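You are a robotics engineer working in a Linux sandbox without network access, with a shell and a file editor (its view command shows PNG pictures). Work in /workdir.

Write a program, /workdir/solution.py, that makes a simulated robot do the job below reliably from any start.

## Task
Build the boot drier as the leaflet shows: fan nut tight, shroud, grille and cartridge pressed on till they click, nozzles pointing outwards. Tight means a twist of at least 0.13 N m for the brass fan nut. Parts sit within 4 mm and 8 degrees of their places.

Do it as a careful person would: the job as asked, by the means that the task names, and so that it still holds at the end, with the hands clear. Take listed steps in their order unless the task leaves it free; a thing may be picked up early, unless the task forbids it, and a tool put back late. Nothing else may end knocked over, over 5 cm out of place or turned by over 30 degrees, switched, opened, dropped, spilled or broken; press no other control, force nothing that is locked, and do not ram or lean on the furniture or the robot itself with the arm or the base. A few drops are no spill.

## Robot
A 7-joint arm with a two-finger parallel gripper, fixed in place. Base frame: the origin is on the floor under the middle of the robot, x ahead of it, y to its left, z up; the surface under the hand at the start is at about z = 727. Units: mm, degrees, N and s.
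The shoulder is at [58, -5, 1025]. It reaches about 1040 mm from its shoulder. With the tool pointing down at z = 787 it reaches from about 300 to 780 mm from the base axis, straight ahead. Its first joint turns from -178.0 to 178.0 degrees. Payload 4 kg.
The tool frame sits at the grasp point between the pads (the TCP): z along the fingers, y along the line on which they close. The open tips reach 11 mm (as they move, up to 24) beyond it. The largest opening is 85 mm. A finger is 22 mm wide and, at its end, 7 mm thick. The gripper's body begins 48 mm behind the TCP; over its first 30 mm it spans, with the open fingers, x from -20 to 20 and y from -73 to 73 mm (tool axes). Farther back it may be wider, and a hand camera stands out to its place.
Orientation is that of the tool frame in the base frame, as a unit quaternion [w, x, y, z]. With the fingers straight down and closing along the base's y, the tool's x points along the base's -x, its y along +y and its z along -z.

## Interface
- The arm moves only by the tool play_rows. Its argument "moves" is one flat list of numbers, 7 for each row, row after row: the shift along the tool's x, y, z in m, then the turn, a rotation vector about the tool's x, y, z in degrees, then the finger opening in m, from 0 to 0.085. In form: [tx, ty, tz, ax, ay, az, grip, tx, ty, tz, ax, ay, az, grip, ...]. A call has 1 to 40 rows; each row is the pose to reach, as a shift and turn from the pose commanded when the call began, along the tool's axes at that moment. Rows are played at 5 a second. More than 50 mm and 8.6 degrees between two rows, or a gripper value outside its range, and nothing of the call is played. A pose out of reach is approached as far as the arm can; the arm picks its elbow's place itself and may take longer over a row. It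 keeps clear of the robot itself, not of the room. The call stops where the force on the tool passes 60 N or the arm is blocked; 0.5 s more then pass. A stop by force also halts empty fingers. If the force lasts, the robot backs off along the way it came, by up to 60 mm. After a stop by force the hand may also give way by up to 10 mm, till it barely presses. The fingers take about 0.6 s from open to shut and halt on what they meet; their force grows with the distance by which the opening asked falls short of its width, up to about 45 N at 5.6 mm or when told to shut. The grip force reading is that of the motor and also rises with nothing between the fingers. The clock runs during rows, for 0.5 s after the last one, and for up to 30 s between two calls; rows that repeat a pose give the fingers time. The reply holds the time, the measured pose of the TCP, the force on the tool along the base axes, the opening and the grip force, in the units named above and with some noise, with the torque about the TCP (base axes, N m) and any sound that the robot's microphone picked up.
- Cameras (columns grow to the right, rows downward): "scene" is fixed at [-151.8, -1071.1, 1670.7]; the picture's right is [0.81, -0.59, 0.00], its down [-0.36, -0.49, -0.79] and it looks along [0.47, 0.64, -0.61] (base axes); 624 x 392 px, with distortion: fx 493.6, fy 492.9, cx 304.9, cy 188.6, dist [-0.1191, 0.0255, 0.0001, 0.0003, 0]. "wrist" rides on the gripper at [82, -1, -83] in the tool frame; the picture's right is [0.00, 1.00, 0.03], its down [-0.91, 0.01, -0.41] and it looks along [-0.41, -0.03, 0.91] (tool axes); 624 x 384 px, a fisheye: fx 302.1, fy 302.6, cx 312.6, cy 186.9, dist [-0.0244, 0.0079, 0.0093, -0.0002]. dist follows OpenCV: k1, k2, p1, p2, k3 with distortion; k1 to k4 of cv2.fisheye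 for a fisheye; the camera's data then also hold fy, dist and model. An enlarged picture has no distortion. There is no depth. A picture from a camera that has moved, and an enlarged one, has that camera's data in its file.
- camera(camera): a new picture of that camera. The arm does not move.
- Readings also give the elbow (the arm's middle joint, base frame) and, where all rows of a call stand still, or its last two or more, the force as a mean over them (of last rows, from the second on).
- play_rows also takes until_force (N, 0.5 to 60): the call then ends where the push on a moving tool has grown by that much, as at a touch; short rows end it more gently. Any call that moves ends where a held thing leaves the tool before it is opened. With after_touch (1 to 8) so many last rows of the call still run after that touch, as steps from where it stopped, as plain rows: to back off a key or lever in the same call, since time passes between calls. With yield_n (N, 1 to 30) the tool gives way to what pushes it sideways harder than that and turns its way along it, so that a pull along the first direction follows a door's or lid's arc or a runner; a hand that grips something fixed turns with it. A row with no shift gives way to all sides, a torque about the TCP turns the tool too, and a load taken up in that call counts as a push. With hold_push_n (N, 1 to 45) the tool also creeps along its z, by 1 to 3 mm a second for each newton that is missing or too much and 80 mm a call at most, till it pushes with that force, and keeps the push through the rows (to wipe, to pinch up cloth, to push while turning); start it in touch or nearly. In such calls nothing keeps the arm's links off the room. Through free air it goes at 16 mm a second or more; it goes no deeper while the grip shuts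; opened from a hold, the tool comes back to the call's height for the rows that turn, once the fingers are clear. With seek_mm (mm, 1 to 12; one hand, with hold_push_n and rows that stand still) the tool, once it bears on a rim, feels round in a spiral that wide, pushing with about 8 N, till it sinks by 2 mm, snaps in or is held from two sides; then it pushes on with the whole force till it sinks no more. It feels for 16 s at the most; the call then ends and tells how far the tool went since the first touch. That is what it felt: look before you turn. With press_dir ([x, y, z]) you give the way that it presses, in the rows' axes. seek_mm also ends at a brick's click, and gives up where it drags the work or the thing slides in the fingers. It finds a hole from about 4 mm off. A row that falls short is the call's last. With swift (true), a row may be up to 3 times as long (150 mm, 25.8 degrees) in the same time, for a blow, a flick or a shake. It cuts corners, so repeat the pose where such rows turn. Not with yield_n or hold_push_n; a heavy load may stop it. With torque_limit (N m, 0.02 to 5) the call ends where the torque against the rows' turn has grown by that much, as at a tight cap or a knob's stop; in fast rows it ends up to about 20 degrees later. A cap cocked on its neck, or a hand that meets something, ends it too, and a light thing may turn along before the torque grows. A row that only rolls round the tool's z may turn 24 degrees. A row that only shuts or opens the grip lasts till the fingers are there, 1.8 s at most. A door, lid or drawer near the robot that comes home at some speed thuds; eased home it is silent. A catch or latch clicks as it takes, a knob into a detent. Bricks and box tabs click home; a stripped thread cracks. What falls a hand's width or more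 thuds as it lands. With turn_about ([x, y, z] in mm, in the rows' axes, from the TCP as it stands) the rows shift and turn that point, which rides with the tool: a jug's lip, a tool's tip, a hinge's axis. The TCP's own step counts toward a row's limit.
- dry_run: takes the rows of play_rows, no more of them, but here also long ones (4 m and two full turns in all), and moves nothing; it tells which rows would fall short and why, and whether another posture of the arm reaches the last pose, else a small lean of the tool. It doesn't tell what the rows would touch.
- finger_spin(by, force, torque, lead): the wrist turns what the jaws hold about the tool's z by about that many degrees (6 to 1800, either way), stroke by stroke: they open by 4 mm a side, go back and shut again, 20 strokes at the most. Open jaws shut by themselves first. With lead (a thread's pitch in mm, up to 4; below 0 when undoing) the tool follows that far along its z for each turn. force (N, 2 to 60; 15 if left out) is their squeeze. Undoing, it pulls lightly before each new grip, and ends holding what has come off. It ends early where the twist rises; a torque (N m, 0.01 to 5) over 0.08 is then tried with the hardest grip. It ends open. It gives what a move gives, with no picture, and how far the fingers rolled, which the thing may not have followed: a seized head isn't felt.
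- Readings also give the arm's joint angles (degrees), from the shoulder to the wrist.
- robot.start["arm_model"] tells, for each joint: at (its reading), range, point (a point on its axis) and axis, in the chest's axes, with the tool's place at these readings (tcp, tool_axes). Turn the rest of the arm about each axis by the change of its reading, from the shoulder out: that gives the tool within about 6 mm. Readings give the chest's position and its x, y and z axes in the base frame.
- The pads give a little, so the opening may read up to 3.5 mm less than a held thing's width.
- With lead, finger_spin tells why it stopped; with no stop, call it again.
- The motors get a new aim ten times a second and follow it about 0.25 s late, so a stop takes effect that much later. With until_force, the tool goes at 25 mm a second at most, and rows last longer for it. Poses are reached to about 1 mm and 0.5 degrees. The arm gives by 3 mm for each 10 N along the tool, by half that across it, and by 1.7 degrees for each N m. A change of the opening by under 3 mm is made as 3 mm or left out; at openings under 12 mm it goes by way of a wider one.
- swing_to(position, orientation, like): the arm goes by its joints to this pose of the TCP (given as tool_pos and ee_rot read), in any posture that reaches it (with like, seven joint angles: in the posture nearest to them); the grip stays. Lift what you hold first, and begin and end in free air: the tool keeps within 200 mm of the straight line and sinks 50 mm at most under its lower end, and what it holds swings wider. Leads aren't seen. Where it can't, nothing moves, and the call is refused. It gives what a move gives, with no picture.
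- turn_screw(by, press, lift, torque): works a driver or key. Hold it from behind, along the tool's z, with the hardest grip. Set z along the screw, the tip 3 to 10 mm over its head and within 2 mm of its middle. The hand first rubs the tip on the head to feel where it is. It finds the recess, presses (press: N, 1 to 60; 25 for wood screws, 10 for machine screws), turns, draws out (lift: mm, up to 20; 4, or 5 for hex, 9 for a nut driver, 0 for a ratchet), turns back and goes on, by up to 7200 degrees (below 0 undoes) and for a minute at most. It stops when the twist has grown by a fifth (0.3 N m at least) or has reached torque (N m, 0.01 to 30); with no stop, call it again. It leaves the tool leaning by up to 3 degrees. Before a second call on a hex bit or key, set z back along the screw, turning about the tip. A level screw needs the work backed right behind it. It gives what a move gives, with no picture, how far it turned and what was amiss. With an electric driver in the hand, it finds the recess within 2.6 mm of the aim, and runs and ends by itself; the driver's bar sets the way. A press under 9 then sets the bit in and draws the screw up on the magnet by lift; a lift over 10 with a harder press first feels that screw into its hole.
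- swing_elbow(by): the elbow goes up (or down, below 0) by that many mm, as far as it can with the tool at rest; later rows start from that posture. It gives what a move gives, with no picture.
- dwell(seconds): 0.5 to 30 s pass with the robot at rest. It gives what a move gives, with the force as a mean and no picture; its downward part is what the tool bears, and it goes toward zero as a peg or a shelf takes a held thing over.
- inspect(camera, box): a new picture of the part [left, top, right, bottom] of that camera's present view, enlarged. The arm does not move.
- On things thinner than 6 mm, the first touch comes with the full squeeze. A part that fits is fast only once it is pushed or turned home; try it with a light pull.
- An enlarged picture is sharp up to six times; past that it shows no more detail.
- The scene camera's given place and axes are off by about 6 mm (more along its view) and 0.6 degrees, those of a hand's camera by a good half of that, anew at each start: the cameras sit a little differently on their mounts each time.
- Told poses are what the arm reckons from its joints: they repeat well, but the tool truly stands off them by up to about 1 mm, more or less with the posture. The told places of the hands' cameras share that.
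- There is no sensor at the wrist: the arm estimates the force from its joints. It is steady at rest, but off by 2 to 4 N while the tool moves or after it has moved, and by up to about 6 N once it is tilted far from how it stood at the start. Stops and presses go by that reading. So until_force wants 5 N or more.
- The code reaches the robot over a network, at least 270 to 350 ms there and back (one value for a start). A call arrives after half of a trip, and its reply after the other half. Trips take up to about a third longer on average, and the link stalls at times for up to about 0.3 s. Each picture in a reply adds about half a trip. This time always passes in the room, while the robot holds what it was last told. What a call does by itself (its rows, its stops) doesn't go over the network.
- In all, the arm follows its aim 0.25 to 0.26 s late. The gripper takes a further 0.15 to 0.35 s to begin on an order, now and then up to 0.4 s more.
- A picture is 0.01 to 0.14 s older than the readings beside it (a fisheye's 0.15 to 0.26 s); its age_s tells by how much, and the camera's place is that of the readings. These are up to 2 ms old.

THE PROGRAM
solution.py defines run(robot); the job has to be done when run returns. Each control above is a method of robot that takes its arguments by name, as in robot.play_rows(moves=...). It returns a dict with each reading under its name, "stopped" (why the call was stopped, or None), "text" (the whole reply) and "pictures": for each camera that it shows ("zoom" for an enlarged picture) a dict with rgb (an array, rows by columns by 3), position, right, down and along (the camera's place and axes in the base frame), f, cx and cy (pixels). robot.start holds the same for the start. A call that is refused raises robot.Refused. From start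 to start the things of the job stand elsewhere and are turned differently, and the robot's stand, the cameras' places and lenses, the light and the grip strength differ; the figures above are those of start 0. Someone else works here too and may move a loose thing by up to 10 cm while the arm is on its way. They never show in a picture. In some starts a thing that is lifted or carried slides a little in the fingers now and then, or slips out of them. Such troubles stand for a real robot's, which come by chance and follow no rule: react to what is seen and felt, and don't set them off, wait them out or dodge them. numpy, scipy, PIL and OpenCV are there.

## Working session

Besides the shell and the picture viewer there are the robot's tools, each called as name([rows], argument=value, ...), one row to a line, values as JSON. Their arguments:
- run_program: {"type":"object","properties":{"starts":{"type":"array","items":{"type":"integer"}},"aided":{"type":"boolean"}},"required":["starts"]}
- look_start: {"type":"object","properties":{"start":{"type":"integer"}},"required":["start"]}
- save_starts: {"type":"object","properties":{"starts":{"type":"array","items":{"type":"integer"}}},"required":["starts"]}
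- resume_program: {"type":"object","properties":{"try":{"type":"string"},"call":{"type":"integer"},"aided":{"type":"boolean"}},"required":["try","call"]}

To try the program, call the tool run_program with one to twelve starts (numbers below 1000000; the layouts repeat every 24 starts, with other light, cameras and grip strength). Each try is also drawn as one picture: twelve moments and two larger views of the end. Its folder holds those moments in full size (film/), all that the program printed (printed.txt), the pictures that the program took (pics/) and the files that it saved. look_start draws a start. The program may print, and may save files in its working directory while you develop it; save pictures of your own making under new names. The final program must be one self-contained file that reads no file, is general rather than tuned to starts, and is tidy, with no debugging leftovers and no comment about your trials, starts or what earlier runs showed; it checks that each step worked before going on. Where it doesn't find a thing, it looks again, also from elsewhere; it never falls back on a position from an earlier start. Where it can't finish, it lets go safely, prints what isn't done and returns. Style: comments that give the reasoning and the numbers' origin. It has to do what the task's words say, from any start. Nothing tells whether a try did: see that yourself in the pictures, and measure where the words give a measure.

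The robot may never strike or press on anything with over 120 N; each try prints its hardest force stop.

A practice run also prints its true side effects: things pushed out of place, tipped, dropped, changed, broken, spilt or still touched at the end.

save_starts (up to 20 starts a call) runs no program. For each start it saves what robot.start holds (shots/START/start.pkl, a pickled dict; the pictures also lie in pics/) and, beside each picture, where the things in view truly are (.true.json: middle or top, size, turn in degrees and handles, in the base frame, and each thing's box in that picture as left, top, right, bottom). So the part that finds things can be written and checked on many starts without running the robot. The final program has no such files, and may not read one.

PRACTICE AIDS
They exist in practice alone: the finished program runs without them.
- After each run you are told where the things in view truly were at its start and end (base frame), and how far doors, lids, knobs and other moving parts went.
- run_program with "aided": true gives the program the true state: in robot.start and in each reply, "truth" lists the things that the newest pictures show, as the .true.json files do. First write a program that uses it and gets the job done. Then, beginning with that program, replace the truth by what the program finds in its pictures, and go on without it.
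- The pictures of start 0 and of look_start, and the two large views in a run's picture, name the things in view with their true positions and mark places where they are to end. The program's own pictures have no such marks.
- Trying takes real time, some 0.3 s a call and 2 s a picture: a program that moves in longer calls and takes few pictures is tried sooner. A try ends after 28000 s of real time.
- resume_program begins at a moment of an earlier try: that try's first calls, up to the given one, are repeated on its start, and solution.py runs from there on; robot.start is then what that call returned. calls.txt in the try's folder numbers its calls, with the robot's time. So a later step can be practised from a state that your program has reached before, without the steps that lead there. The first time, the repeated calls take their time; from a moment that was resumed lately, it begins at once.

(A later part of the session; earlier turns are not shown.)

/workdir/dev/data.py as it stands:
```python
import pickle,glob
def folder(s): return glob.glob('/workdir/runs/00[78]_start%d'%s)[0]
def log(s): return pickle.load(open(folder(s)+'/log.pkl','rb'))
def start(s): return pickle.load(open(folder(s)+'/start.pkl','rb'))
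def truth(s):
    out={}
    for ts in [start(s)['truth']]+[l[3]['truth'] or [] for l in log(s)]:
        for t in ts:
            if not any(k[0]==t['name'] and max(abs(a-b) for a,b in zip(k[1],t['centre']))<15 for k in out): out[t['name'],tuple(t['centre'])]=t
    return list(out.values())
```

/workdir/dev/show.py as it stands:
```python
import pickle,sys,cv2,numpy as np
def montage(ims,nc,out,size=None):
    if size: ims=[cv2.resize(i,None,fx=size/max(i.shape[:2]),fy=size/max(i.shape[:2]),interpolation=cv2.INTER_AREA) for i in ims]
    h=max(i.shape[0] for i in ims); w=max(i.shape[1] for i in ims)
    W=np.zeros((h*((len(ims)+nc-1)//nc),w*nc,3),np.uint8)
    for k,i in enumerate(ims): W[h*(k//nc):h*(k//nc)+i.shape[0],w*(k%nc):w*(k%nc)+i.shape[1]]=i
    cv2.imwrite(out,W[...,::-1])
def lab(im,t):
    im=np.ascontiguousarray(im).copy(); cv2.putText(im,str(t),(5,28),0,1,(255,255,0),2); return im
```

```bash
cd /workdir && cat src/f_planning.py src/g_worker.py
```

```text
# ---------------------------------------------------------------------------
# Planning: where the hand has room, how it can hold a part, and its way there.
# A cost of 1 is a slight drawback, such as a hand that leans by 60 degrees.
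# ---------------------------------------------------------------------------

HOVER = 55.0  # the hand goes straight over this last stretch; that is more than any part is sunk or overlapped
AMPLE = 25.0  # room beyond this is all the same
FOREARM_SHAPE = Shape([cylinder(100, -50, FOREARM + 50)], 15)

# Where the pads can hold a part: the point between them, the way they close (0 is along the part's y), the
# width there, how far the tips may go past the point (most first; less lets the hand lean more) and a cost.
Grip = collections.namedtuple('Grip', 'point yaw width depths cost')
GRIPS = {
    BASE: [Grip(apply(socket, 66 * UP), yaw, 38, (8, 4), 0) for socket in SOCKETS for yaw in (0, 90, 180, 270)],
    ROTOR: [Grip((0, 0, 21), 0, 18, (5, 2), 0), Grip((0, 0, 9), 0, 48, (5, 2, -1), 0.3)],
    NUT: [Grip((0, 0, 6.5), 0, 20, (4, 1, -2), 0)],
    SHROUD: [Grip((0, 0, 54), 0, 58, (12, 6), 0), Grip((0, 0, 34), 0, 58, (8, 0), 1)],
    FILTER: [Grip((0, 0, 17), 0, 14, (4, 1, -2), 0), Grip((0, 0, 6), 0, 50.7, (4, 0, -4), 1)],
    CARTRIDGE: [Grip((0, 0, 24), 0, 26, (10, 7, 4, 1), 0)],
    GRILLE: [Grip((0, 0, 13), 0, 58, (5, 2, -1, -3), 0)],
    DISH: [Grip((x, 0, 9), 0, 58, (5.5, 3, 0, -3), abs(x) / 40) for x in (0, -24, 24)],
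    LONG: [Grip((0, 0, 100), 0, 32, (12, 8, 4), 0), Grip((0, 0, 70), 0, 32, (8, 4), 1), Grip((0, 0, 34), 0, 32, (8, 4), 2)],
    SHORT: [Grip((0, 0, 56), 0, 32, (12, 8, 4), 0), Grip((0, 0, 34), 0, 32, (8, 4), 1)],
    NOZZLE: [*(Grip((3, 0, 54.5), yaw, 34, (14, 9, 4), 0) for yaw in (0, 180)),
             *(Grip((28, 0, 72), yaw, 34, (10, 5), 0.7) for yaw in (0, 180)),
             *(Grip((0, y, z), yaw, 32, (10, 6, 2), 0.5) for yaw in (90, 270) for y in (-6, 6) for z in (26, 30, 34))],
}

# The hand at a grip: the part's pose, the tool's, the joints, the opening with which it comes or leaves
# empty, the pose from or to which it does so, and the pose over it with the part lifted.
Stance = collections.namedtuple('Stance', 'cost part tool joints opening aside above')
Plan = collections.namedtuple('Plan', 'cost part grip pick place')


def alike(kind, where):
    """The poses that the kind's symmetry makes the same. Those of a round part include the ones with y level."""
    if kind.folds == ROUND and abs(where[2, 2]) < 0.995:
        where = where @ turn(z=np.degrees(np.arctan2(where[2, 1], where[2, 0])))
    return [where @ turn(z=angle) for angle in np.arange(0, 360, 360 / (kind.folds or 24))]


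def lean_of(tool):
    return angle_between(tool[:3, 2], -UP)


class Obstacles:
    """All that the arm has to keep clear of, but for some things."""

    def __init__(self, scene, *but):
        points = np.vstack([thing.skin for thing in scene.things(*but)])
        self.scene, self.points = scene, points[scene.height(points) > 1]

    def room(self, shape, where):
        """The least distance of a shape from the table, the mat and the known things."""
        p = apply(inverse(where), self.points)
        p = p[np.all((p > shape.bounds[0] - AMPLE) & (p < shape.bounds[1] + AMPLE), 1)]
        return min(shape.distance(p).min(initial=AMPLE), self.scene.height(apply(where, shape.corners)).min())

    def intrusion(self, shape, where):
        """A cost for coming near strangers. Their map errs on the safe side, so this forbids nothing."""
        return (max(AMPLE - self.scene.from_strangers(apply(where, shape.skin)).min(), 0) / 15) ** 2

    def crowding(self, shape, where, least):
        room = self.room(shape, where)
        return np.inf if room < least else 3 * ramp(room, least + 12, least) ** 2 + self.intrusion(shape, where)

    def forearm_crowding(self, joints):
        tool, elbow = forward(joints)
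        wrist = apply(tool, -HAND_LENGTH * UP)
        return self.crowding(FOREARM_SHAPE, shift(*elbow) @ turn(*aligning(UP, wrist - elbow)), 10)

    def stance(self, kind, where, hold, width, upward):
        """How the hand can stand at a hold on a part that comes or leaves along `upward`, or None."""
        tool, shut = where @ hold, hand(round(width))
        if self.room(shut.tips, tool) < 1.5:
            return None
        # The fingers open only so far that they have as much room outside as inside.
        play = 0
        for wider in (2, 3, 5, 8, 11):
            if self.room(hand(min(round(width + 3.5 * wider), 96)).tips, tool) < 1:
                break
            play = wider
        if not play:
            return None
        opening, above, best = round(width + 2 * play), shift(*upward * HOVER) @ tool, None
        gripper = hand(opening)
        cost = 3 / play + self.crowding(gripper.bulk, tool, 4)
        if cost == np.inf or any(self.room(shut.shape, blend(tool, above, share)) < 1.5 for share in (0.3, 0.6, 1)):
            return None
        for way in (-tool[:3, 2], unit(upward - tool[:3, 1] * (upward @ tool[:3, 1]))):
            aside = shift(*way * HOVER) @ tool
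            sweep = [blend(tool, aside, share) for share in (0.15, 0.3, 0.6, 1)]
            if any(min(self.room(gripper.shape, T), gripper.shape.distance(apply(inverse(T) @ where, kind.shape.skin)).min()) < 1.5
                   for T in sweep):
                continue
            ends = postures(aside), postures(above)
            for joints in postures(tool) if all(map(len, ends)) else ():
                steps = np.array([joints, *(rows[np.argmin(length(rows - joints))] for rows in ends)])
                total = cost + awkwardness(steps).max()
                if np.abs(steps - joints).max() < 35 and (not best or total < best.cost):
                    total += self.forearm_crowding(joints)
                    if total < (best.cost if best else np.inf):
                        best = Stance(total, where, tool, joints, opening, aside, above)
        return best

    def best_stance(self, kind, choices, hold, width, upward, bound):
        """The cheapest stance, if under the bound, among poses that come with their least costs in rising order."""
        best = None
        for least, where in choices:
            if least + 0.3 >= bound:
                break
            stance = self.stance(kind, where, hold, width, upward)
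            if stance and stance.cost < bound:
                best, bound = stance, stance.cost
        return best

    def plan(self, part, goals, upward, bound=15.0, straight=False):
        """The best way to bring a part to one of the goal poses with one grip, or None if all cost more than the bound.

        A straight grip has the tool along the part's axis.
        """
        def choices(poses, hold):
            costs = [awkwardness(postures(where @ hold)).min(initial=np.inf) for where in poses]
            return sorted(zip(costs, poses), key=lambda c: c[0])

        holds, best, starts = [], None, alike(part.kind, part.pose)
        for grip, lean in itertools.product(GRIPS[part.kind], [0] if straight else np.arange(-180, 180, 7.5)):
            hold = shift(*grip.point) @ turn(z=grip.yaw) @ turn(y=180 + lean) @ shift(z=-finger_reach(grip.width))
            ends = [[T for T in poses if (T @ hold)[2, 2] < -0.15 and abs((T @ hold)[2, 1]) < 0.5] for poses in (starts, goals)]
            if all(ends):
                cost = grip.cost + sum(min(lean_of(T @ hold) for T in poses) ** 2 for poses in ends) / 60 ** 2
                holds += [(cost + (grip.depths[0] - depth) / 8, grip, hold @ shift(z=depth), ends) for depth in grip.depths]
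        for cost, grip, hold, ends in sorted(holds, key=lambda h: h[0]):
            if cost + 0.6 >= bound:
                break
            if hand(round(grip.width + 5)).shape.distance(apply(inverse(hold), part.kind.shape.skin)).min() < 1.5:
                continue
            picks, places = (choices(poses, hold) for poses in ends)
            place = self.best_stance(part.kind, places, hold, grip.width, upward, bound - cost - picks[0][0] - 0.3)
            pick = place and self.best_stance(part.kind, picks, hold, grip.width, UP, bound - cost - place.cost)
            if pick:
                best = Plan(cost + pick.cost + place.cost, part, grip, pick, place)
                bound = best.cost - 0.1
        return best

    def leg_cost(self, start, end, shapes):
        """A cost for swinging from one posture to another with these (shape, pose in the tool frame) pairs."""
        distance, angle = gap(forward(start)[0], forward(end)[0])
        run = max(distance + 2 * angle, 4 * np.abs(end - start)[:6].max(), 1)
        cost = 0.5 + run / 1000
        for share in spaced(0, 1, 15 / run):
            joints = start + (end - start) * share
            tool = forward(joints)[0]
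            for shape, offset in shapes:
                room = self.room(shape, tool @ offset)
                # A part may have been moved since it was seen, so the way should lead over the tallest, too.
                low = ramp(apply(tool @ offset, shape.corners)[:, 2].min() - self.scene.level, LONG.height + 10, 60)
                cost += 1000 * (room < 1) + 3 * ramp(room, AMPLE, 0) ** 3 + 0.2 * low + self.intrusion(shape, tool @ offset) / 3
            cost += min(self.forearm_crowding(joints), 1000)
        return cost

    def route(self, start, goal, shapes, refused):
        """Stops of (pose, joints) on a clear way from one such stop to another, or None. Refused legs are left out."""
        def aloft(tool, joints):
            for rise, inward in ((60, 0), (120, 0), (120, 60), (200, 40), (200, 130), (280, 90), (280, 220), (60, 120)):
                stop = shift(*rise * UP - inward * unit(tool[:3, 3] * (1, 1, 0))) @ tool
                near = nearest_posture(stop, joints)
                if near is not None and near[1] > -10:
                    stops.append((stop, near))
                    yield (len(stops) - 1,)

        def guess(way):
            return sum(costs.get(leg, 0.5 + gap(stops[leg[0]][0], stops[leg[1]][0])[0] / 1000) for leg in way)

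        stops = [start, goal]
        ways = [list(itertools.pairwise((0, *out, *back, 1))) for out, back in itertools.product([(), *aloft(*start)], [(), *aloft(*goal)])]
        costs = {(0, i): np.inf for i, (_, joints) in enumerate(stops) if any(np.allclose(joints, r, atol=3) for r in refused)}
        while guess(way := min(ways, key=guess)) < 1000:
            unknown = [leg for leg in way if leg not in costs]
            if not unknown:
                return [stops[end] for _, end in way]
            costs[unknown[0]] = self.leg_cost(*(stops[i][1] for i in unknown[0]), shapes)
        return None


class Seat:
    """A part's place: its pose on the base or on the part in another seat, and how deep it goes in or on."""

    def __init__(self, kind, offset, depth, under=None, clicks=False):
        self.kind, self.offset, self.depth, self.under, self.clicks, self.part = kind, offset, depth, under, clicks, None

    def support(self, scene):
        return self.under.part if self.under else scene.base

    def pose(self, scene):
        return self.support(scene).pose @ self.offset


def leaflet(base):
    """The seats in the leaflet's order. Within a step the far sockets come first, so that nothing is reached over."""
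    sockets = sorted(SOCKETS, key=lambda socket: -length((base.pose @ socket)[:2, 3]))
    longs = [Seat(LONG, socket @ shift(z=SOCKET_TOP - SPIGOT), SPIGOT) for socket in sockets]
    shorts = [Seat(SHORT, shift(z=LONG.height - SPIGOT), SPIGOT, seat) for seat in longs if seat.offset[0, 3] < 0]
    nozzles = []
    for seat in longs:
        top = next((short for short in shorts if short.under is seat), seat)
        nozzles.append(Seat(NOZZLE, shift(z=top.kind.height - SPIGOT) @ turn(z=0 if top is seat else 180), SPIGOT, top))
    return [Seat(ROTOR, SHAFT @ shift(z=59), 37),
            Seat(NUT, SHAFT @ shift(z=85), 11),
            Seat(SHROUD, SHAFT @ shift(z=DECK), 7, clicks=True),
            Seat(FILTER, SHAFT @ shift(z=DECK + 47.5), 21),
            Seat(CARTRIDGE, WELL @ shift(z=54), 10, clicks=True),
            Seat(GRILLE, SHAFT @ shift(z=DECK + SHROUD.height - 6), 6, clicks=True),
            *(Seat(DISH, socket @ shift(z=DECK), SOCKET_TOP - DECK) for socket in sockets),
            *longs, *shorts, *nozzles]


# ---------------------------------------------------------------------------
# Getting about and looking.
# ---------------------------------------------------------------------------

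TABLE = 727.0  # about the table's height, as the robot's description gives it; the cameras find the true one


class Trouble(Exception):
    """A step did not go as planned."""


def bearing(point):
    return np.degrees(np.arctan2(point[1], point[0]))


def table_colour(views):
    """The table is grey and fills most of each picture, so the middle colour is the camera's cast."""
    pixels = np.vstack([view.image[::8, ::8].reshape(-1, 3) for view in views])
    pixels = pixels[(pixels.max(1) < 240) & (pixels.min(1) > 25)]
    return np.median(pixels / pixels.mean(1, keepdims=True), 0)


class Scout:
    """Moves the arm clear of what is known, and keeps that knowledge up to date."""

    def __init__(self, robot):
        self.arm, self.scene = Arm(robot), None
        self.load, self.in_hand = None, np.eye(4)  # the part that is held, and its pose in the tool frame

    def check(self, reply):
        if self.load:
            self.load.pose = self.arm.pose @ self.in_hand
            if self.arm.opening < 5:
                raise Trouble(f'the {self.load.kind.name} has slipped out of the fingers')
        if reply['stopped']:
            raise Trouble(reply['stopped'])

    def travel(self, goal, joints):
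        """Swings to a pose by a clear way. Tells whether there was one."""
        arm, refused = self.arm, []
        shapes = [(hand(round(arm.opening)).shape, np.eye(4))] + ([(self.load.kind.shape, self.in_hand)] if self.load else [])
        while len(refused) < (4 if self.scene else 1):
            stops = [(goal, joints)]
            if self.scene:
                stops = Obstacles(self.scene, self.load).route((arm.pose, arm.joints), stops[0], shapes, refused)
            try:
                for stop in stops or ():
                    refused.append(stop[1])
                    self.check(arm.swing(*stop))
                    refused.pop()
                return bool(stops)
            except arm.robot.Refused:
                pass
        return False

    def look(self, point, radius, eyes):
        """A list with one view of a ball, from the best of these (cost, eye, heading) that can be reached, or with none."""
        arm, choices = self.arm, []
        for cost, eye, heading in eyes:
            tool = arm.looking(eye, point, bearing(point) + heading)
            choices += [(cost + awkwardness(q) + np.abs(q - arm.joints).max() / 200, tool, q) for q in postures(tool)]
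        obstacles, tries = self.scene and Obstacles(self.scene), 4
        for _, tool, joints in sorted(choices, key=lambda c: c[0]):
            if tries and (not obstacles or obstacles.crowding(hand(85).shape, tool, 15) + obstacles.forearm_crowding(joints) < 1):
                if self.travel(tool, joints):
                    return [arm.picture(point, radius)]
                tries -= 1
        return []

    def look_down(self, point, height, radius):
        """A view from overhead, or from as near to that as the arm reaches."""
        return self.look(point, radius, [(abs(back) / 100, point + height * UP - back * unit(point * (1, 1, 0)), 0)
                                         for back in range(-40, 400, 40)])

    def look_around(self, point, radius, sides=((180, 10, 0), (110, 35, 0), (-110, 35, 0))):
        """Views from several sides. Each is a bearing (180 is the robot's side), a lean and the camera's heading."""
        views, near = [], (-40, -20, 0, 20, 40)
        for side, lean, heading in sides:
            views += self.look(point, radius, [
                ((abs(aside) + abs(roll)) / 30 + abs(steeper) / 10 + farther / 60,
                 apply(shift(*point) @ turn(z=bearing(point) + side + aside) @ turn(y=lean - steeper), (200 + radius + farther) * UP),
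                 heading + roll)
                for aside, roll, steeper, farther in itertools.product(near, near, (10, 0, -10, -20), (0, 100))])
        return views

    def scan(self, height):
        """Views from a grid over the mat and a hand's width round it; each place is in two to four of them."""
        return [view for i, x in enumerate((-480, -255, -30, 195, 420)) for y in (-150, 50, 250)[::(-1) ** i]
                for view in self.look_down(apply(self.scene.mat.pose, (x, y, 0)), height, 235)]

    def find_workplace(self):
        """Finds the base and the mat from high up: first straight ahead, then more to the sides, then nearer."""
        views = []
        for places in ([(630, -200), (630, 20), (630, 240)], [(500, 450), (760, 0), (500, -450)], [(450, -150), (450, 150)]):
            views += [view for x, y in places for view in self.look_down(np.array([x, y, TABLE]), 550, 330)]
            self.arm.white = table_colour(views)
            for view in views:
                view.white, view.colours = self.arm.white, {}
            base = find_base(views, TABLE + MAT_HEIGHT)
            mat = base and find_mat(views, base)
            if mat:
                return mat, base
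        raise Trouble('the base and its mat were not found')

    def survey(self):
        arm = self.arm
        scene = self.scene = Scene(*self.find_workplace())
        views = self.scan(480)
        scene.map_strangers(views)
        sides = (100, 35, 0), (180, 15, 120), (180, 40, 0), (180, 15, -120), (-100, 35, 0)
        close = self.look_around(apply(scene.base.pose, 65 * UP), 140, sides)
        arm.mount_error, scene.base.score = calibrate(scene.base, close, arm.mount_error)
        for view in views:
            view.frame = view.told @ arm.mount_error
        scene.mat.pose, scene.mat.score = fit(MAT, scene.mat.pose, views, [scene.base], (15, 10, 6, 3, 2), LEVEL)
        if scene.base.score < SURE or scene.mat.score < LIKELY:
            arm.mount_error = np.eye(4)
            raise Trouble('the views of the base and its mat do not agree')
        scene.update(views, scene.in_the_open)
        scene.map_strangers(views)
        for part in scene.doubtful():
            if part in scene.doubtful():
                self.study(part.middle)

    def study(self, point, radius=110):
        self.scene.update(self.look_around(point, radius), self.scene.in_the_open)

    def measure_base(self):
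        """Measures the base from three sides. If it is not where it was, finds it from high up first."""
        scene = self.scene
        for _ in range(3):
            views = self.look_around(apply(scene.base.pose, 65 * UP), 160)
            where, _ = fit(BASE, scene.base.pose, views, scene.parts, (12, 8, 4), doubt(10, 4))
            where, score = fit(BASE, where, views, scene.parts, (3, 2, 1.5), doubt(3, 2), BASE.marks)
            if score > SURE:
                return scene.move_base(where)
            scene.move_base(self.find_workplace()[1].pose)
        raise Trouble('the base could not be measured')
```

```bash
cd /workdir && cat src/h_job.py dev/tail.py dev/lib.py dev/t5.py
```

```text
# ---------------------------------------------------------------------------
# The job.
# ---------------------------------------------------------------------------

class Fitter(Scout):
    def reach(self, goal, stance):
        joints = nearest_posture(goal, stance.joints)
        if joints is None or not self.travel(goal, joints):
            raise Trouble('there is no clear way for the arm')

    def grasp(self, plan):
        arm, scene, part, pick = self.arm, self.scene, plan.part, plan.pick
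        arm.jaws(pick.opening)
        self.reach(pick.aside, pick)
        view = arm.picture(apply(pick.part, plan.grip.point), min(part.kind.shape.radius, 50) + 30)
        where, score = fit(part.kind, pick.part, [view], scene.things(part), (6, 3, 2), doubt((4, 4, 0.2), (0.5, 0.5, 5)))
        DBG('pick', view, [Thing(part.kind, where)], score, (inverse(pick.part) @ where)[:3, 3], gap(pick.part, where)[1])
        if score < 0.3 or difference(part.kind, where, pick.part)[0] > 5:
            raise Trouble(f'the {part.kind.name} is not where it was seen')
        change = where @ inverse(pick.part)
        tool = change @ pick.tool
        self.check(arm.line(blend(tool, change @ pick.aside, 0.7)))
        self.check(arm.line(tool, 25, until_force=10))
        arm.jaws(0)
        # The pads give, so the opening reads up to 3.5 mm short.
        if not -4.5 < arm.opening - plan.grip.width < 4:
            raise Trouble(f'the fingers did not get the {part.kind.name}')
        # Closing, the pads centre the part and square it to themselves.
        in_hand = inverse(arm.pose) @ where
        point, across = apply(in_hand, plan.grip.point), (in_hand @ turn(z=plan.grip.yaw))[:3, 1]
        self.load, self.in_hand = part, shift(y=-point[1]) @ turn_about(point, aligning(across, (0, 1, 0))) @ in_hand

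    def take(self, plan):
        self.grasp(plan)
        self.check(self.arm.line(shift(z=HOVER) @ self.arm.pose, 60))

    def let_go(self, stance):
        arm = self.arm
        self.load.pose, self.load = arm.pose @ self.in_hand, None
        arm.jaws(stance.opening)
        self.check(arm.line(arm.pose @ inverse(stance.tool) @ stance.aside, 80))

    def aim(self, seat, spin):
        arm, scene, part, support = self.arm, self.scene, self.load, seat.support(self.scene)
        mouth = apply(seat.pose(scene), seat.depth * UP)
        view = arm.picture((mouth + apply(arm.pose @ self.in_hand, part.kind.shape.middle)) / 2, 85)
        part.pose = arm.pose @ self.in_hand
        where, score = fit(part.kind, part.pose, [view], (), (5, 3, 1.5, 1), doubt(1.5, (0.7, 2, 0.7), arm.pose[:3, :3]))
        DBG('held', None, None, score, (inverse(arm.pose) @ where)[:3, 3] - self.in_hand[:3, 3], rotation_vector(inverse(arm.pose) @ where @ inverse(self.in_hand)))
        part.pose, self.in_hand = where, inverse(arm.pose) @ where
        trust = doubt((3, 3, 0.05), (1.5, 1.5, 2) if seat.under else (0.02, 0.02, 0.5))
        where, score = fit(support.kind, support.pose, [view], scene.things(support), (5, 3, 1.5, 1), trust, support.kind.marks)
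        DBG('seat', view, [part, Thing(support.kind, where)], score, apply(where @ seat.offset, seat.depth * UP) - mouth, rotation_vector(where @ inverse(support.pose)))
        if seat.under:
            support.pose = where
        else:
            scene.move_base(where)
        return seat.pose(scene) @ spin

    def insert(self, seat, stance):
        arm, scene, part = self.arm, self.scene, self.load
        spin = inverse(seat.pose(scene)) @ stance.part

        def tool_at(height):
            return goal @ shift(z=height) @ inverse(self.in_hand)

        def short():
            DBG('off', None, None, (inverse(goal) @ arm.pose @ self.in_hand)[:3, 3], arm.sounds)
            return (inverse(goal) @ arm.pose @ self.in_hand)[2, 3]

        self.reach(stance.above, stance)
        goal = self.aim(seat, spin)
        self.check(arm.line(tool_at(HOVER - 3)))
        self.check(arm.line(tool_at(seat.depth + 4), 25, until_force=10))
        goal = self.aim(seat, spin)
        arm.line(tool_at(seat.depth + 2))
        down, arm.sounds = -goal[:3, 2], []
        arm.line(tool_at(-5), 12, until_force=8)
        if short() > max(seat.depth - 2.5, 2):
            arm.press(down, 10, 1, seek_mm=3)
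            short()
        if seat.clicks and not arm.sounds:
            arm.press(down, 45)
            short()
        if seat.kind is NUT and not SKIP_NUT:
            for _ in range(8):
                if arm.read(arm.robot.finger_spin(by=1800, force=15, torque=0.2, lead=1))['stopped']:
                    break
            short()
        self.let_go(stance)
        view = arm.picture(apply(goal, part.kind.shape.middle), 85)
        where, score = fit(part.kind, goal, [view], scene.things(part), (5, 3, 1.5), doubt(3, 3))
        DBG('done', view, [Thing(part.kind, where)], score, (inverse(goal) @ where)[:3, 3], rotation_vector(inverse(goal) @ where))
        part.pose, part.built_in, seat.part = seat.pose(scene), True, part

    def best_plan(self, kind, goals, upward, bound, straight=False):
        best = None
        for part in self.scene.loose(kind):
            best = Obstacles(self.scene, part).plan(part, goals, upward, best.cost if best else bound, straight) or best
        return best

    def fill(self, seat):
        where = seat.pose(self.scene)
        plan = self.best_plan(seat.kind, alike(seat.kind, where), where[:3, 2], 10, seat.kind is NUT)
        if not plan:
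            raise Trouble('no plan')
        DBG('plan', None, None, seat.kind.name, plan.cost, lean_of(plan.pick.tool), lean_of(plan.place.tool), plan.pick.opening, plan.place.opening)
        self.take(plan)
        self.insert(seat, plan.place)


def run(robot):
    fitter = Fitter(robot)
    fitter.survey()
    for seat in leaflet(fitter.scene.base):
        if not seat.under or seat.under.part:
            try:
                fitter.fill(seat)
            except Trouble as trouble:
                print('TROUBLE', seat.kind.name, trouble)
                if fitter.load:
                    return


# ======== development hooks (not in the final program) ========
import sys, pickle, time, contextlib, traceback
np.set_printoptions(precision=2, suppress=True, linewidth=200)
_S = dict(n=0, calls=0, t0=time.time(), clock=0, views=[], fitter=None)
def _draw(v, things):
    im = v.rgb.copy()
    for t in things:
        p, _ = v.contour(t.kind.shape, t.pose, [o for o in things if o is not t])
        for u in v.project(p): cv2.circle(im, tuple(np.round(u * 8).astype(int).tolist()), 7, (255, 0, 0) if t.kind.colour != 'orange' else (0, 0, 255), -1, cv2.LINE_AA, 3)
    return im
def DBG(tag, view, things, *a):
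    if view is not None:
        _S['n'] += 1; tag = '%03d_%s' % (_S['n'], tag); cv2.imwrite('d%s.jpg' % tag, _draw(view, things)[..., ::-1]); tag += ' v%d' % (len(_S['views']) - 1)
    if tag == 'plan':
        sc = _S['fitter'].scene; a0 = _S['fitter'].arm
        pickle.dump(dict(things=[(t.kind.name, t.pose, t.score, t.built_in) for t in sc.things()], strangers=sc.strangers.astype(np.float16), err=a0.mount_error, white=a0.white, lens=a0.lens, mount=a0.mount), open('state%d.pkl' % _S['calls'], 'wb'))
    print('#%d %.0fs/%.0f' % (_S['calls'], _S['clock'], time.time() - _S['t0']), tag, *[round(float(x), 2) if isinstance(x, (float, np.floating)) else x for x in a], flush=True)
class _Spy:
    def __init__(s, r): s.r = r; s.start = r.start; s.Refused = r.Refused; s.f = open('moves.txt', 'w')
    def __getattr__(s, name):
        def call(**k):
            try: r = getattr(s.r, name)(**k)
            except s.Refused as e: print('REFUSED', name, e, np.round(k.get('like', 0)), _S['fitter'].arm.joints, flush=True); raise
            _S['calls'] += 1; _S['clock'] = r.get('clock', _S['clock']); m = k.pop('moves', None)
            if name != 'inspect':
                std = ('clock', 'tool_pos', 'ee_rot', 'wrist_force', 'ft_torque', 'opening', 'finger_force', 'joint angles', 'elbow', 'chest position', 'chest axes', 'text', 'pictures', 'truth', 'mean force')
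                print(_S['calls'], _S['clock'], name, k if name != 'swing_to' else '', '%d %s' % (len(m) // 7, np.array(m[-7:]) * [1e3, 1e3, 1e3, 1, 1, 1, 1e3]) if m else '', '->', r['tool_pos'], 'F', r['wrist_force'], 'T', r['ft_torque'], r['opening'], 'q', np.round(r['joint angles']), {a: str(b).replace('the force on the tool changed by as much as was asked; the commanded pose now lies on the row\'s line, as far along as the tool got', 'FORCE') for a, b in r.items() if a not in std and b and not a.startswith(('joints allow', 'stopped in'))}, file=s.f, flush=True)
            return r
        return call
_p0 = Arm.picture
def _p1(self, *a):
    v = _p0(self, *a); f = _S['fitter']
    _S['views'].append(dict(jpg=cv2.imencode('.png', v.rgb)[1], told=v.told, frame=v.frame, f=v.f, centre=v.centre, white=v.white, tool=self.pose, opening=self.opening, call=_S['calls'],
                            things=[(t.kind.name, t.pose, t.score, t.built_in) for t in f.scene.things()] if f.scene else [], load=f.load and (f.scene.things().index(f.load), f.in_hand)))
    return v
Arm.picture = _p1
_i0 = Scout.__init__
def _i1(self, robot): _i0(self, robot); _S['fitter'] = self
Scout.__init__ = _i1
_u0 = Scene.update
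def _u1(self, views, *a):
    _u0(self, views, *a); DBG('update', None, None, len(views), 'base %.2f mat %.2f' % (self.base.score, self.mat.score), ' '.join('%s %.2f' % (p.kind.name.replace('fan ', '')[:3], p.score) for p in self.parts if not p.built_in and p.score < .65), 'MISSING', [k.name for k in PARTS if self.missing(k)])
Scene.update = _u1
_run = run
def run(robot):
    with contextlib.redirect_stdout(open('out.txt', 'w')):
        try: _run(_Spy(robot))
        except Exception: print('CRASH', traceback.format_exc())
        finally: DBG('end', None, None); pickle.dump(_S['views'], open('views.pkl', 'wb'))
import sys,glob,time,pickle
sys.path.insert(0,'/workdir/dev')
for _f in sorted(glob.glob('/workdir/src/*.py')): exec(compile(open(_f).read(),_f,'exec'))
from show import montage,lab
import data
np.set_printoptions(precision=2,suppress=True,linewidth=170)
def draw(v,things,k=2,occl=True):
    im=cv2.resize(v.rgb,None,fx=k,fy=k,interpolation=cv2.INTER_CUBIC)
    for t in things:
        p,_=v.contour(t.kind.shape,t.pose,[o for o in things if o is not t] if occl else ())
        for u in v.project(p): cv2.circle(im,tuple(np.round((u*k+(k-1)/2)*8).astype(int).tolist()),7,(255,0,0) if t.kind.colour!='orange' else (0,0,255),-1,cv2.LINE_AA,3)
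    return im
def old_views(s):
    L=data.log(s); vs=[View(l[3],np.eye(4),np.ones(3),Thing(hand(85),l[1])) for l in L]
    px=np.vstack([v.image[::8,::8].reshape(-1,3) for v in vs[:5]]); px=px[(px.max(1)<240)&(px.min(1)>25)]
    w=np.median(px/px.mean(1,keepdims=True),0)
    for v in vs: v.white=w
    return vs
NAMES={'base':'boot drier base','drip dish':'grey drip dish','long duct':'long white duct','short duct':'short yellow duct','nozzle':'orange nozzle','fan rotor':'black fan rotor'}
def desc(kind,T): return '%s yaw %.1f tilt %.1f'%(apply(T,kind.shape.middle).round(1),np.degrees(np.arctan2(T[1,0],T[0,0])),angle_between(T[:3,2],UP))
def new_views(s):
    d='/workdir/runs/011_start%d/'%s; L=pickle.load(open(d+'log.pkl','rb')); vs={}
    for l in L: vs.setdefault(l[0],[]).append(View(l[2],np.eye(4),np.ones(3),Thing(hand(85),l[1])))
    px=np.vstack([v.image[::8,::8].reshape(-1,3) for v in vs['first']]); px=px[(px.max(1)<240)&(px.min(1)>25)]
    w=np.median(px/px.mean(1,keepdims=True),0); B,M=pickle.load(open(d+'first.pkl','rb')); A=sum(vs.values(),[])
    for v in A: v.white=w
    b=Thing(BASE,B); err,sc=calibrate(b,vs['cal'],np.eye(4))
    for v in A: v.frame=v.told@err
    M,ms=fit(MAT,M,vs['survey'],[b],(15,10,6,3,2),doubt(10,(.05,.05,10)))
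    return vs,Scene(Thing(MAT,M),b),pickle.load(open(d+'truth.pkl','rb')),(err,sc,ms)
KINDS={k.name:k for k in (MAT,BASE,ROTOR,NUT,SHROUD,FILTER,CARTRIDGE,GRILLE,DISH,LONG,SHORT,NOZZLE)}
def crops(vs,p,things,r=60,n=3,size=300):
    vs=sorted(vs,key=lambda v:length(v.project(p)-v.size/2))[:n]; out=[]
    for v in vs:
        h=r*v.f/length(p-v.eye); k=max(1,round(size/2/h)); im=draw(v,things,k); c=v.project(p)*k
        out.append(cv2.resize(cv2.getRectSubPix(im,(int(2*h*k),)*2,tuple(c.tolist())),(size,size),interpolation=cv2.INTER_AREA))
    return out+[np.zeros((size,size,3),np.uint8)]*(n-len(out))
def load_scene(f):
    L,S=pickle.load(open(f,'rb')); T=[Thing(KINDS[n],p,.7) for n,p in L]; sc=Scene(*T[:2]); sc.parts=T[2:]; sc.strangers=S; return sc
def topdown(sc,vs,k=2.5):
    X,Y=np.meshgrid(np.arange(1250,0,-k),np.arange(900,-900,-k),indexing='ij'); P=np.stack([X,Y,0*X+sc.level],-1); im=np.zeros(X.shape+(3,),np.uint8); best=np.full(X.shape,312.)
    for v in vs:
        at=v.project(P); d=np.abs(at-312).max(-1); m=d<best; im[m]=sample(v.rgb,at)[m]; best[m]=d[m]
    for z,c in ((0,(255,0,0)),(4,(255,255,0)),(8,(0,255,255))):
        F=ndimage.map_coordinates(sc.strangers[...,z],[X/15,(Y+900)/15],order=1,mode='nearest')<0
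        im[F&~ndimage.binary_erosion(F,iterations=1)]=c
    return im
def run_views(d):
    out=[]
    for z in pickle.load(open(glob.glob('/workdir/runs/*%s'%d)[-1]+'/views.pkl','rb')):
        T=z['told']; v=View(dict(rgb=cv2.imdecode(z['jpg'],1),position=T[:3,3],right=T[:3,0],down=T[:3,1],along=T[:3,2],f=z['f'],cx=z['centre'][0]+.5,cy=z['centre'][1]+.5),np.eye(4),z['white'],Thing(hand(round(z['opening'])),z['tool']))
        v.frame=z['frame']; v.things=[Thing(KINDS[n],p,s) for n,p,s,b in z['things']]; v.z=z
        for t,x in zip(v.things,z['things']): t.built_in=x[3]
        out.append(v)
    return out
from lib import *
def one(s):
    sc=load_scene('scene%d.pkl'%s); out='%d r%.0f '%(s,length(sc.base.pose[:2,3])); t=time.time()
    if s>100: sc.strangers[:]=100
    for p in sc.loose(NUT): p.pose=shift(*p.middle)@shift(z=-6.25)
    for seat in leaflet(sc.base):
        T=seat.pose(sc); best=None
        for p in sc.loose(seat.kind):
            best=Obstacles(sc,p).plan(p,alike(seat.kind,T),T[:3,2],best.cost if best else 10,seat.kind is NUT) or best
        out+=' %s:'%seat.kind.name.replace('fan ','')[:3]+('%.1f/%.0f/%.0f'%(best.cost,lean_of(best.pick.tool),lean_of(best.place.tool)) if best else 'NONE' if sc.loose(seat.kind) else '?')
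        p=best.part if best else (sc.loose(seat.kind) or [None])[0]
        if p is None: p=Thing(seat.kind,T); sc.parts.append(p)
        p.pose=T; p.built_in=True; seat.part=p
    return out+' %.0fs'%(time.time()-t)
if __name__=='__main__':
    from multiprocessing import Pool
    for r in Pool(2).imap(one,list(map(int,sys.argv[1:]))): print(r,flush=True)
```

```bash
cd /workdir && cat runs/015_start51/out.txt | cut -c1-220 && echo ---- && tail -25 runs/015_start51/moves.txt | cut -c1-330
```

```text
#78 142s/144 update 15 base 0.82 mat 0.68 sho 0.59 noz 0.58 noz 0.41 noz 0.58 car 0.55 rot 0.63 MISSING ['nozzle', 'filter']
#89 194s/173 update 3 base 0.82 mat 0.68 sho 0.59 noz 0.63 car 0.55 rot 0.63 noz 0.46 noz 0.57 fil 0.43 MISSING []
#104 234s/197 update 3 base 0.82 mat 0.68 sho 0.59 noz 0.63 rot 0.63 noz 0.46 noz 0.57 MISSING []
#104 234s/197 plan fan rotor 0.56 0.85 0.03 40 40
#111 257s/210 001_pick v29 0.7 [ 0.91 -0.15  0.11] 0.42
#119 272s/224 held 0.73 [ 0.97 -0.2  -0.72] [ 0.28  1.88 -0.01]
#119 272s/225 002_seat v30 0.8 [ 0.03 -0.29  0.  ] [ 0.   -0.   -0.03]
#123 276s/229 held 0.75 [-0.15  0.12 -0.36] [ 0.08  0.2  -0.  ]
#123 276s/229 003_seat v31 0.81 [-0.03  0.35  0.04] [0.01 0.   0.  ]
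#125 283s/238 off [ 0.31 -0.37 -0.86] []
#129 288s/242 004_done v32 0.68 [-0.12 -0.41 -1.48] [ 0.22  1.79 -0.  ]
#129 288s/244 plan fan nut 3.74 3.27 0.02 42 42
#135 309s/256 005_pick v33 0.4 [ 0.05 -0.45  0.07] 0.42
TROUBLE fan nut the fan nut has slipped out of the fingers
#141 325s/272 end
----
113 261.2 play_rows {'until_force': 10} 8 [-0.  -0.  38.5  0.   0.   0.  40. ] -> [571.8, 151.2, 770.4] F [1.5, 1.1, 0.0] T [-0.02, 0.21, 0.07] 39.6 q [ 17.  48.   2.  87.  -3.  45. -76.] {}
114 262.8 play_rows {} 1 [0. 0. 0. 0. 0. 0. 0.] -> [571.8, 151.2, 770.6] F [1.2, 0.5, -0.1] T [0.01, 0.16, 0.11] 18.4 q [ 17.  48.   2.  87.  -3.  45. -76.] {}
115 264.8 play_rows {} 5 [ -0.98   0.35 -55.23   0.01   0.21  -0.06   0.  ] -> [571.6, 151.2, 825.9] F [0.0, 0.4, -2.1] T [0.07, -0.11, 0.03] 18.4 q [ 17.  43.   2.  85.  -3.  52. -76.] {}
116 267.5 swing_to   -> [571.8, 151.2, 946.1] F [0.5, 0.3, -0.7] T [-0.04, -0.06, 0.21] 18.4 q [ 16.  35.  -1.  76.  -0.  70. -78.] {}
117 270.6 swing_to   -> [742.1, 7.8, 886.2] F [-0.5, 2.2, -0.8] T [-0.27, -0.03, 0.09] 18.4 q [   1.   61.    0.   35.   -0.   84. -119.] {}
118 272.0 dwell {'seconds': 0.5}  -> [742.0, 7.9, 886.3] F [-0.6, 2.2, -1.1] T [-0.31, -0.04, 0.11] 18.4 q [   1.   61.    0.   35.   -0.   84. -119.] {}
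120 273.7 play_rows {} 1 [ 0.46 -0.17  3.47 -0.28 -1.67  0.03  0.  ] -> [742.1, 7.4, 882.6] F [0.9, 1.6, -0.6] T [-0.33, 0.17, 0.21] 18.4 q [  -0.   61.   -0.   37.   -1.   82. -118.] {}
121 275.1 play_rows {'until_force': 10} 3 [ 0.32 -0.05 10.99  0.    0.    0.    0.  ] -> [741.8, 7.0, 871.3] F [-0.1, 0.9, -0.3] T [-0.09, -0.16, 0.03] 18.4 q [  -0.   61.   -0.   38.   -1.   80. -118.] {}
122 276.5 dwell {'seconds': 0.5}  -> [741.9, 7.1, 871.9] F [-0.2, 0.9, -0.3] T [-0.08, -0.15, 0.04] 18.4 q [  -0.   61.   -0.   38.   -1.   80. -118.] {}
124 278.3 play_rows {} 1 [ 0.06  0.    2.32 -0.09 -0.2  -0.    0.  ] -> [741.7, 7.1, 869.3] F [-1.3, 0.5, -0.1] T [-0.1, -0.2, 0.03] 18.4 q [  -0.   61.   -0.   38.   -1.   80. -118.] {}
125 283.3 play_rows {'until_force': 8} 19 [ 1.43 -0.28 43.98  0.    0.    0.    0.  ] -> [742.2, 7.6, 829.8] F [-0.3, 0.8, 3.1] T [-0.13, -0.08, 0.03] 18.4 q [  -0.   63.   -0.   42.   -2.   75. -118.] {'stopped': 'stopped in row 19: FORCE'}
126 284.8 play_rows {} 1 [ 0.  0.  0.  0.  0.  0. 40.] -> [742.2, 7.6, 829.8] F [-0.2, 0.7, 2.6] T [-0.13, -0.09, 0.03] 40.0 q [  -0.   63.   -0.   42.   -2.   75. -118.] {}
127 286.6 play_rows {} 4 [ -0.57  -0.1  -54.99   0.16   0.16   0.02  40.  ] -> [741.4, 6.1, 884.9] F [-1.0, 0.5, -2.3] T [-0.08, -0.18, 0.09] 40.0 q [  -0.   60.    0.   37.   -2.   82. -118.] {}
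128 288.0 dwell {'seconds': 0.5}  -> [741.3, 6.1, 884.4] F [-1.1, 0.5, -2.3] T [-0.09, -0.19, 0.09] 40.0 q [  -0.   60.    0.   37.   -2.   82. -118.] {}
130 292.0 play_rows {} 1 [ 0.  0.  0.  0.  0.  0. 42.] -> [741.3, 6.2, 884.4] F [-1.0, 0.6, -2.3] T [-0.09, -0.19, 0.09] 42.8 q [  -0.   60.    0.   37.   -2.   82. -118.] {}
131 299.7 swing_to   -> [672.4, 12.6, 885.8] F [1.0, -0.6, -0.4] T [0.21, 0.06, -0.01] 42.8 q [ 0. 47.  0. 64. -2. 66. -6.] {}
132 306.4 swing_to   -> [568.4, 18.4, 879.2] F [0.5, 0.9, -0.8] T [-0.05, 0.08, -0.08] 43.2 q [  1.  34.  -0.  91.  -1.  51. 105.] {}
133 308.0 swing_to   -> [569.0, 18.4, 819.0] F [-0.5, 1.0, 0.8] T [-0.06, -0.03, -0.02] 43.2 q [  1.  40.  -1.  95.  -1.  43. 105.] {}
134 309.4 dwell {'seconds': 0.5}  -> [569.2, 18.6, 819.7] F [-0.3, 1.0, 1.1] T [-0.05, -0.01, -0.01] 43.2 q [  1.  40.  -1.  95.  -1.  43. 105.] {}
136 311.1 play_rows {} 1 [-0.18 -0.51 16.43 -0.05  0.1  -0.4  42.  ] -> [569.2, 18.6, 802.6] F [1.7, 1.9, 0.6] T [-0.23, 0.25, 0.06] 43.2 q [  1.  41.  -1.  95.  -0.  40. 105.] {}
137 313.7 play_rows {'until_force': 10} 8 [ 0.  -0.  38.5  0.   0.   0.  42. ] -> [571.9, 19.2, 764.8] F [-0.3, 0.4, 0.6] T [-0.14, 0.03, 0.05] 42.8 q [  0.  46.  -1.  96.  -0.  36. 105.] {}
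138 315.5 play_rows {} 1 [0. 0. 0. 0. 0. 0. 0.] -> [571.6, 19.2, 765.0] F [-0.4, 0.5, 1.1] T [-0.13, 0.07, 0.06] 21.6 q [  0.  46.  -1.  96.  -0.  36. 105.] {}
139 317.3 play_rows {} 5 [  0.4    3.49 -55.15   0.06  -0.23  -0.14   0.  ] -> [571.4, 19.3, 820.5] F [-0.5, 1.1, -1.3] T [-0.25, -0.19, 0.0] 21.6 q [  1.  40.  -0.  94.  -1.  43. 106.] {}
140 320.4 swing_to   -> [571.2, 20.1, 940.9] F [0.4, 0.4, -0.5] T [0.05, 0.09, 0.1] 21.6 q [  2.  30.   1.  86.  -2.  61. 106.] {}
141 325.2 swing_to   -> [668.0, 15.0, 931.9] F [-0.3, 1.6, -0.6] T [-0.15, -0.18, 0.01] 0.0 q [ 1. 45. -0. 60. -0. 73. 28.] {'stopped': 'the held thing left the tool; the commanded pose is now the measured one', 'heard': 'thud'}
```

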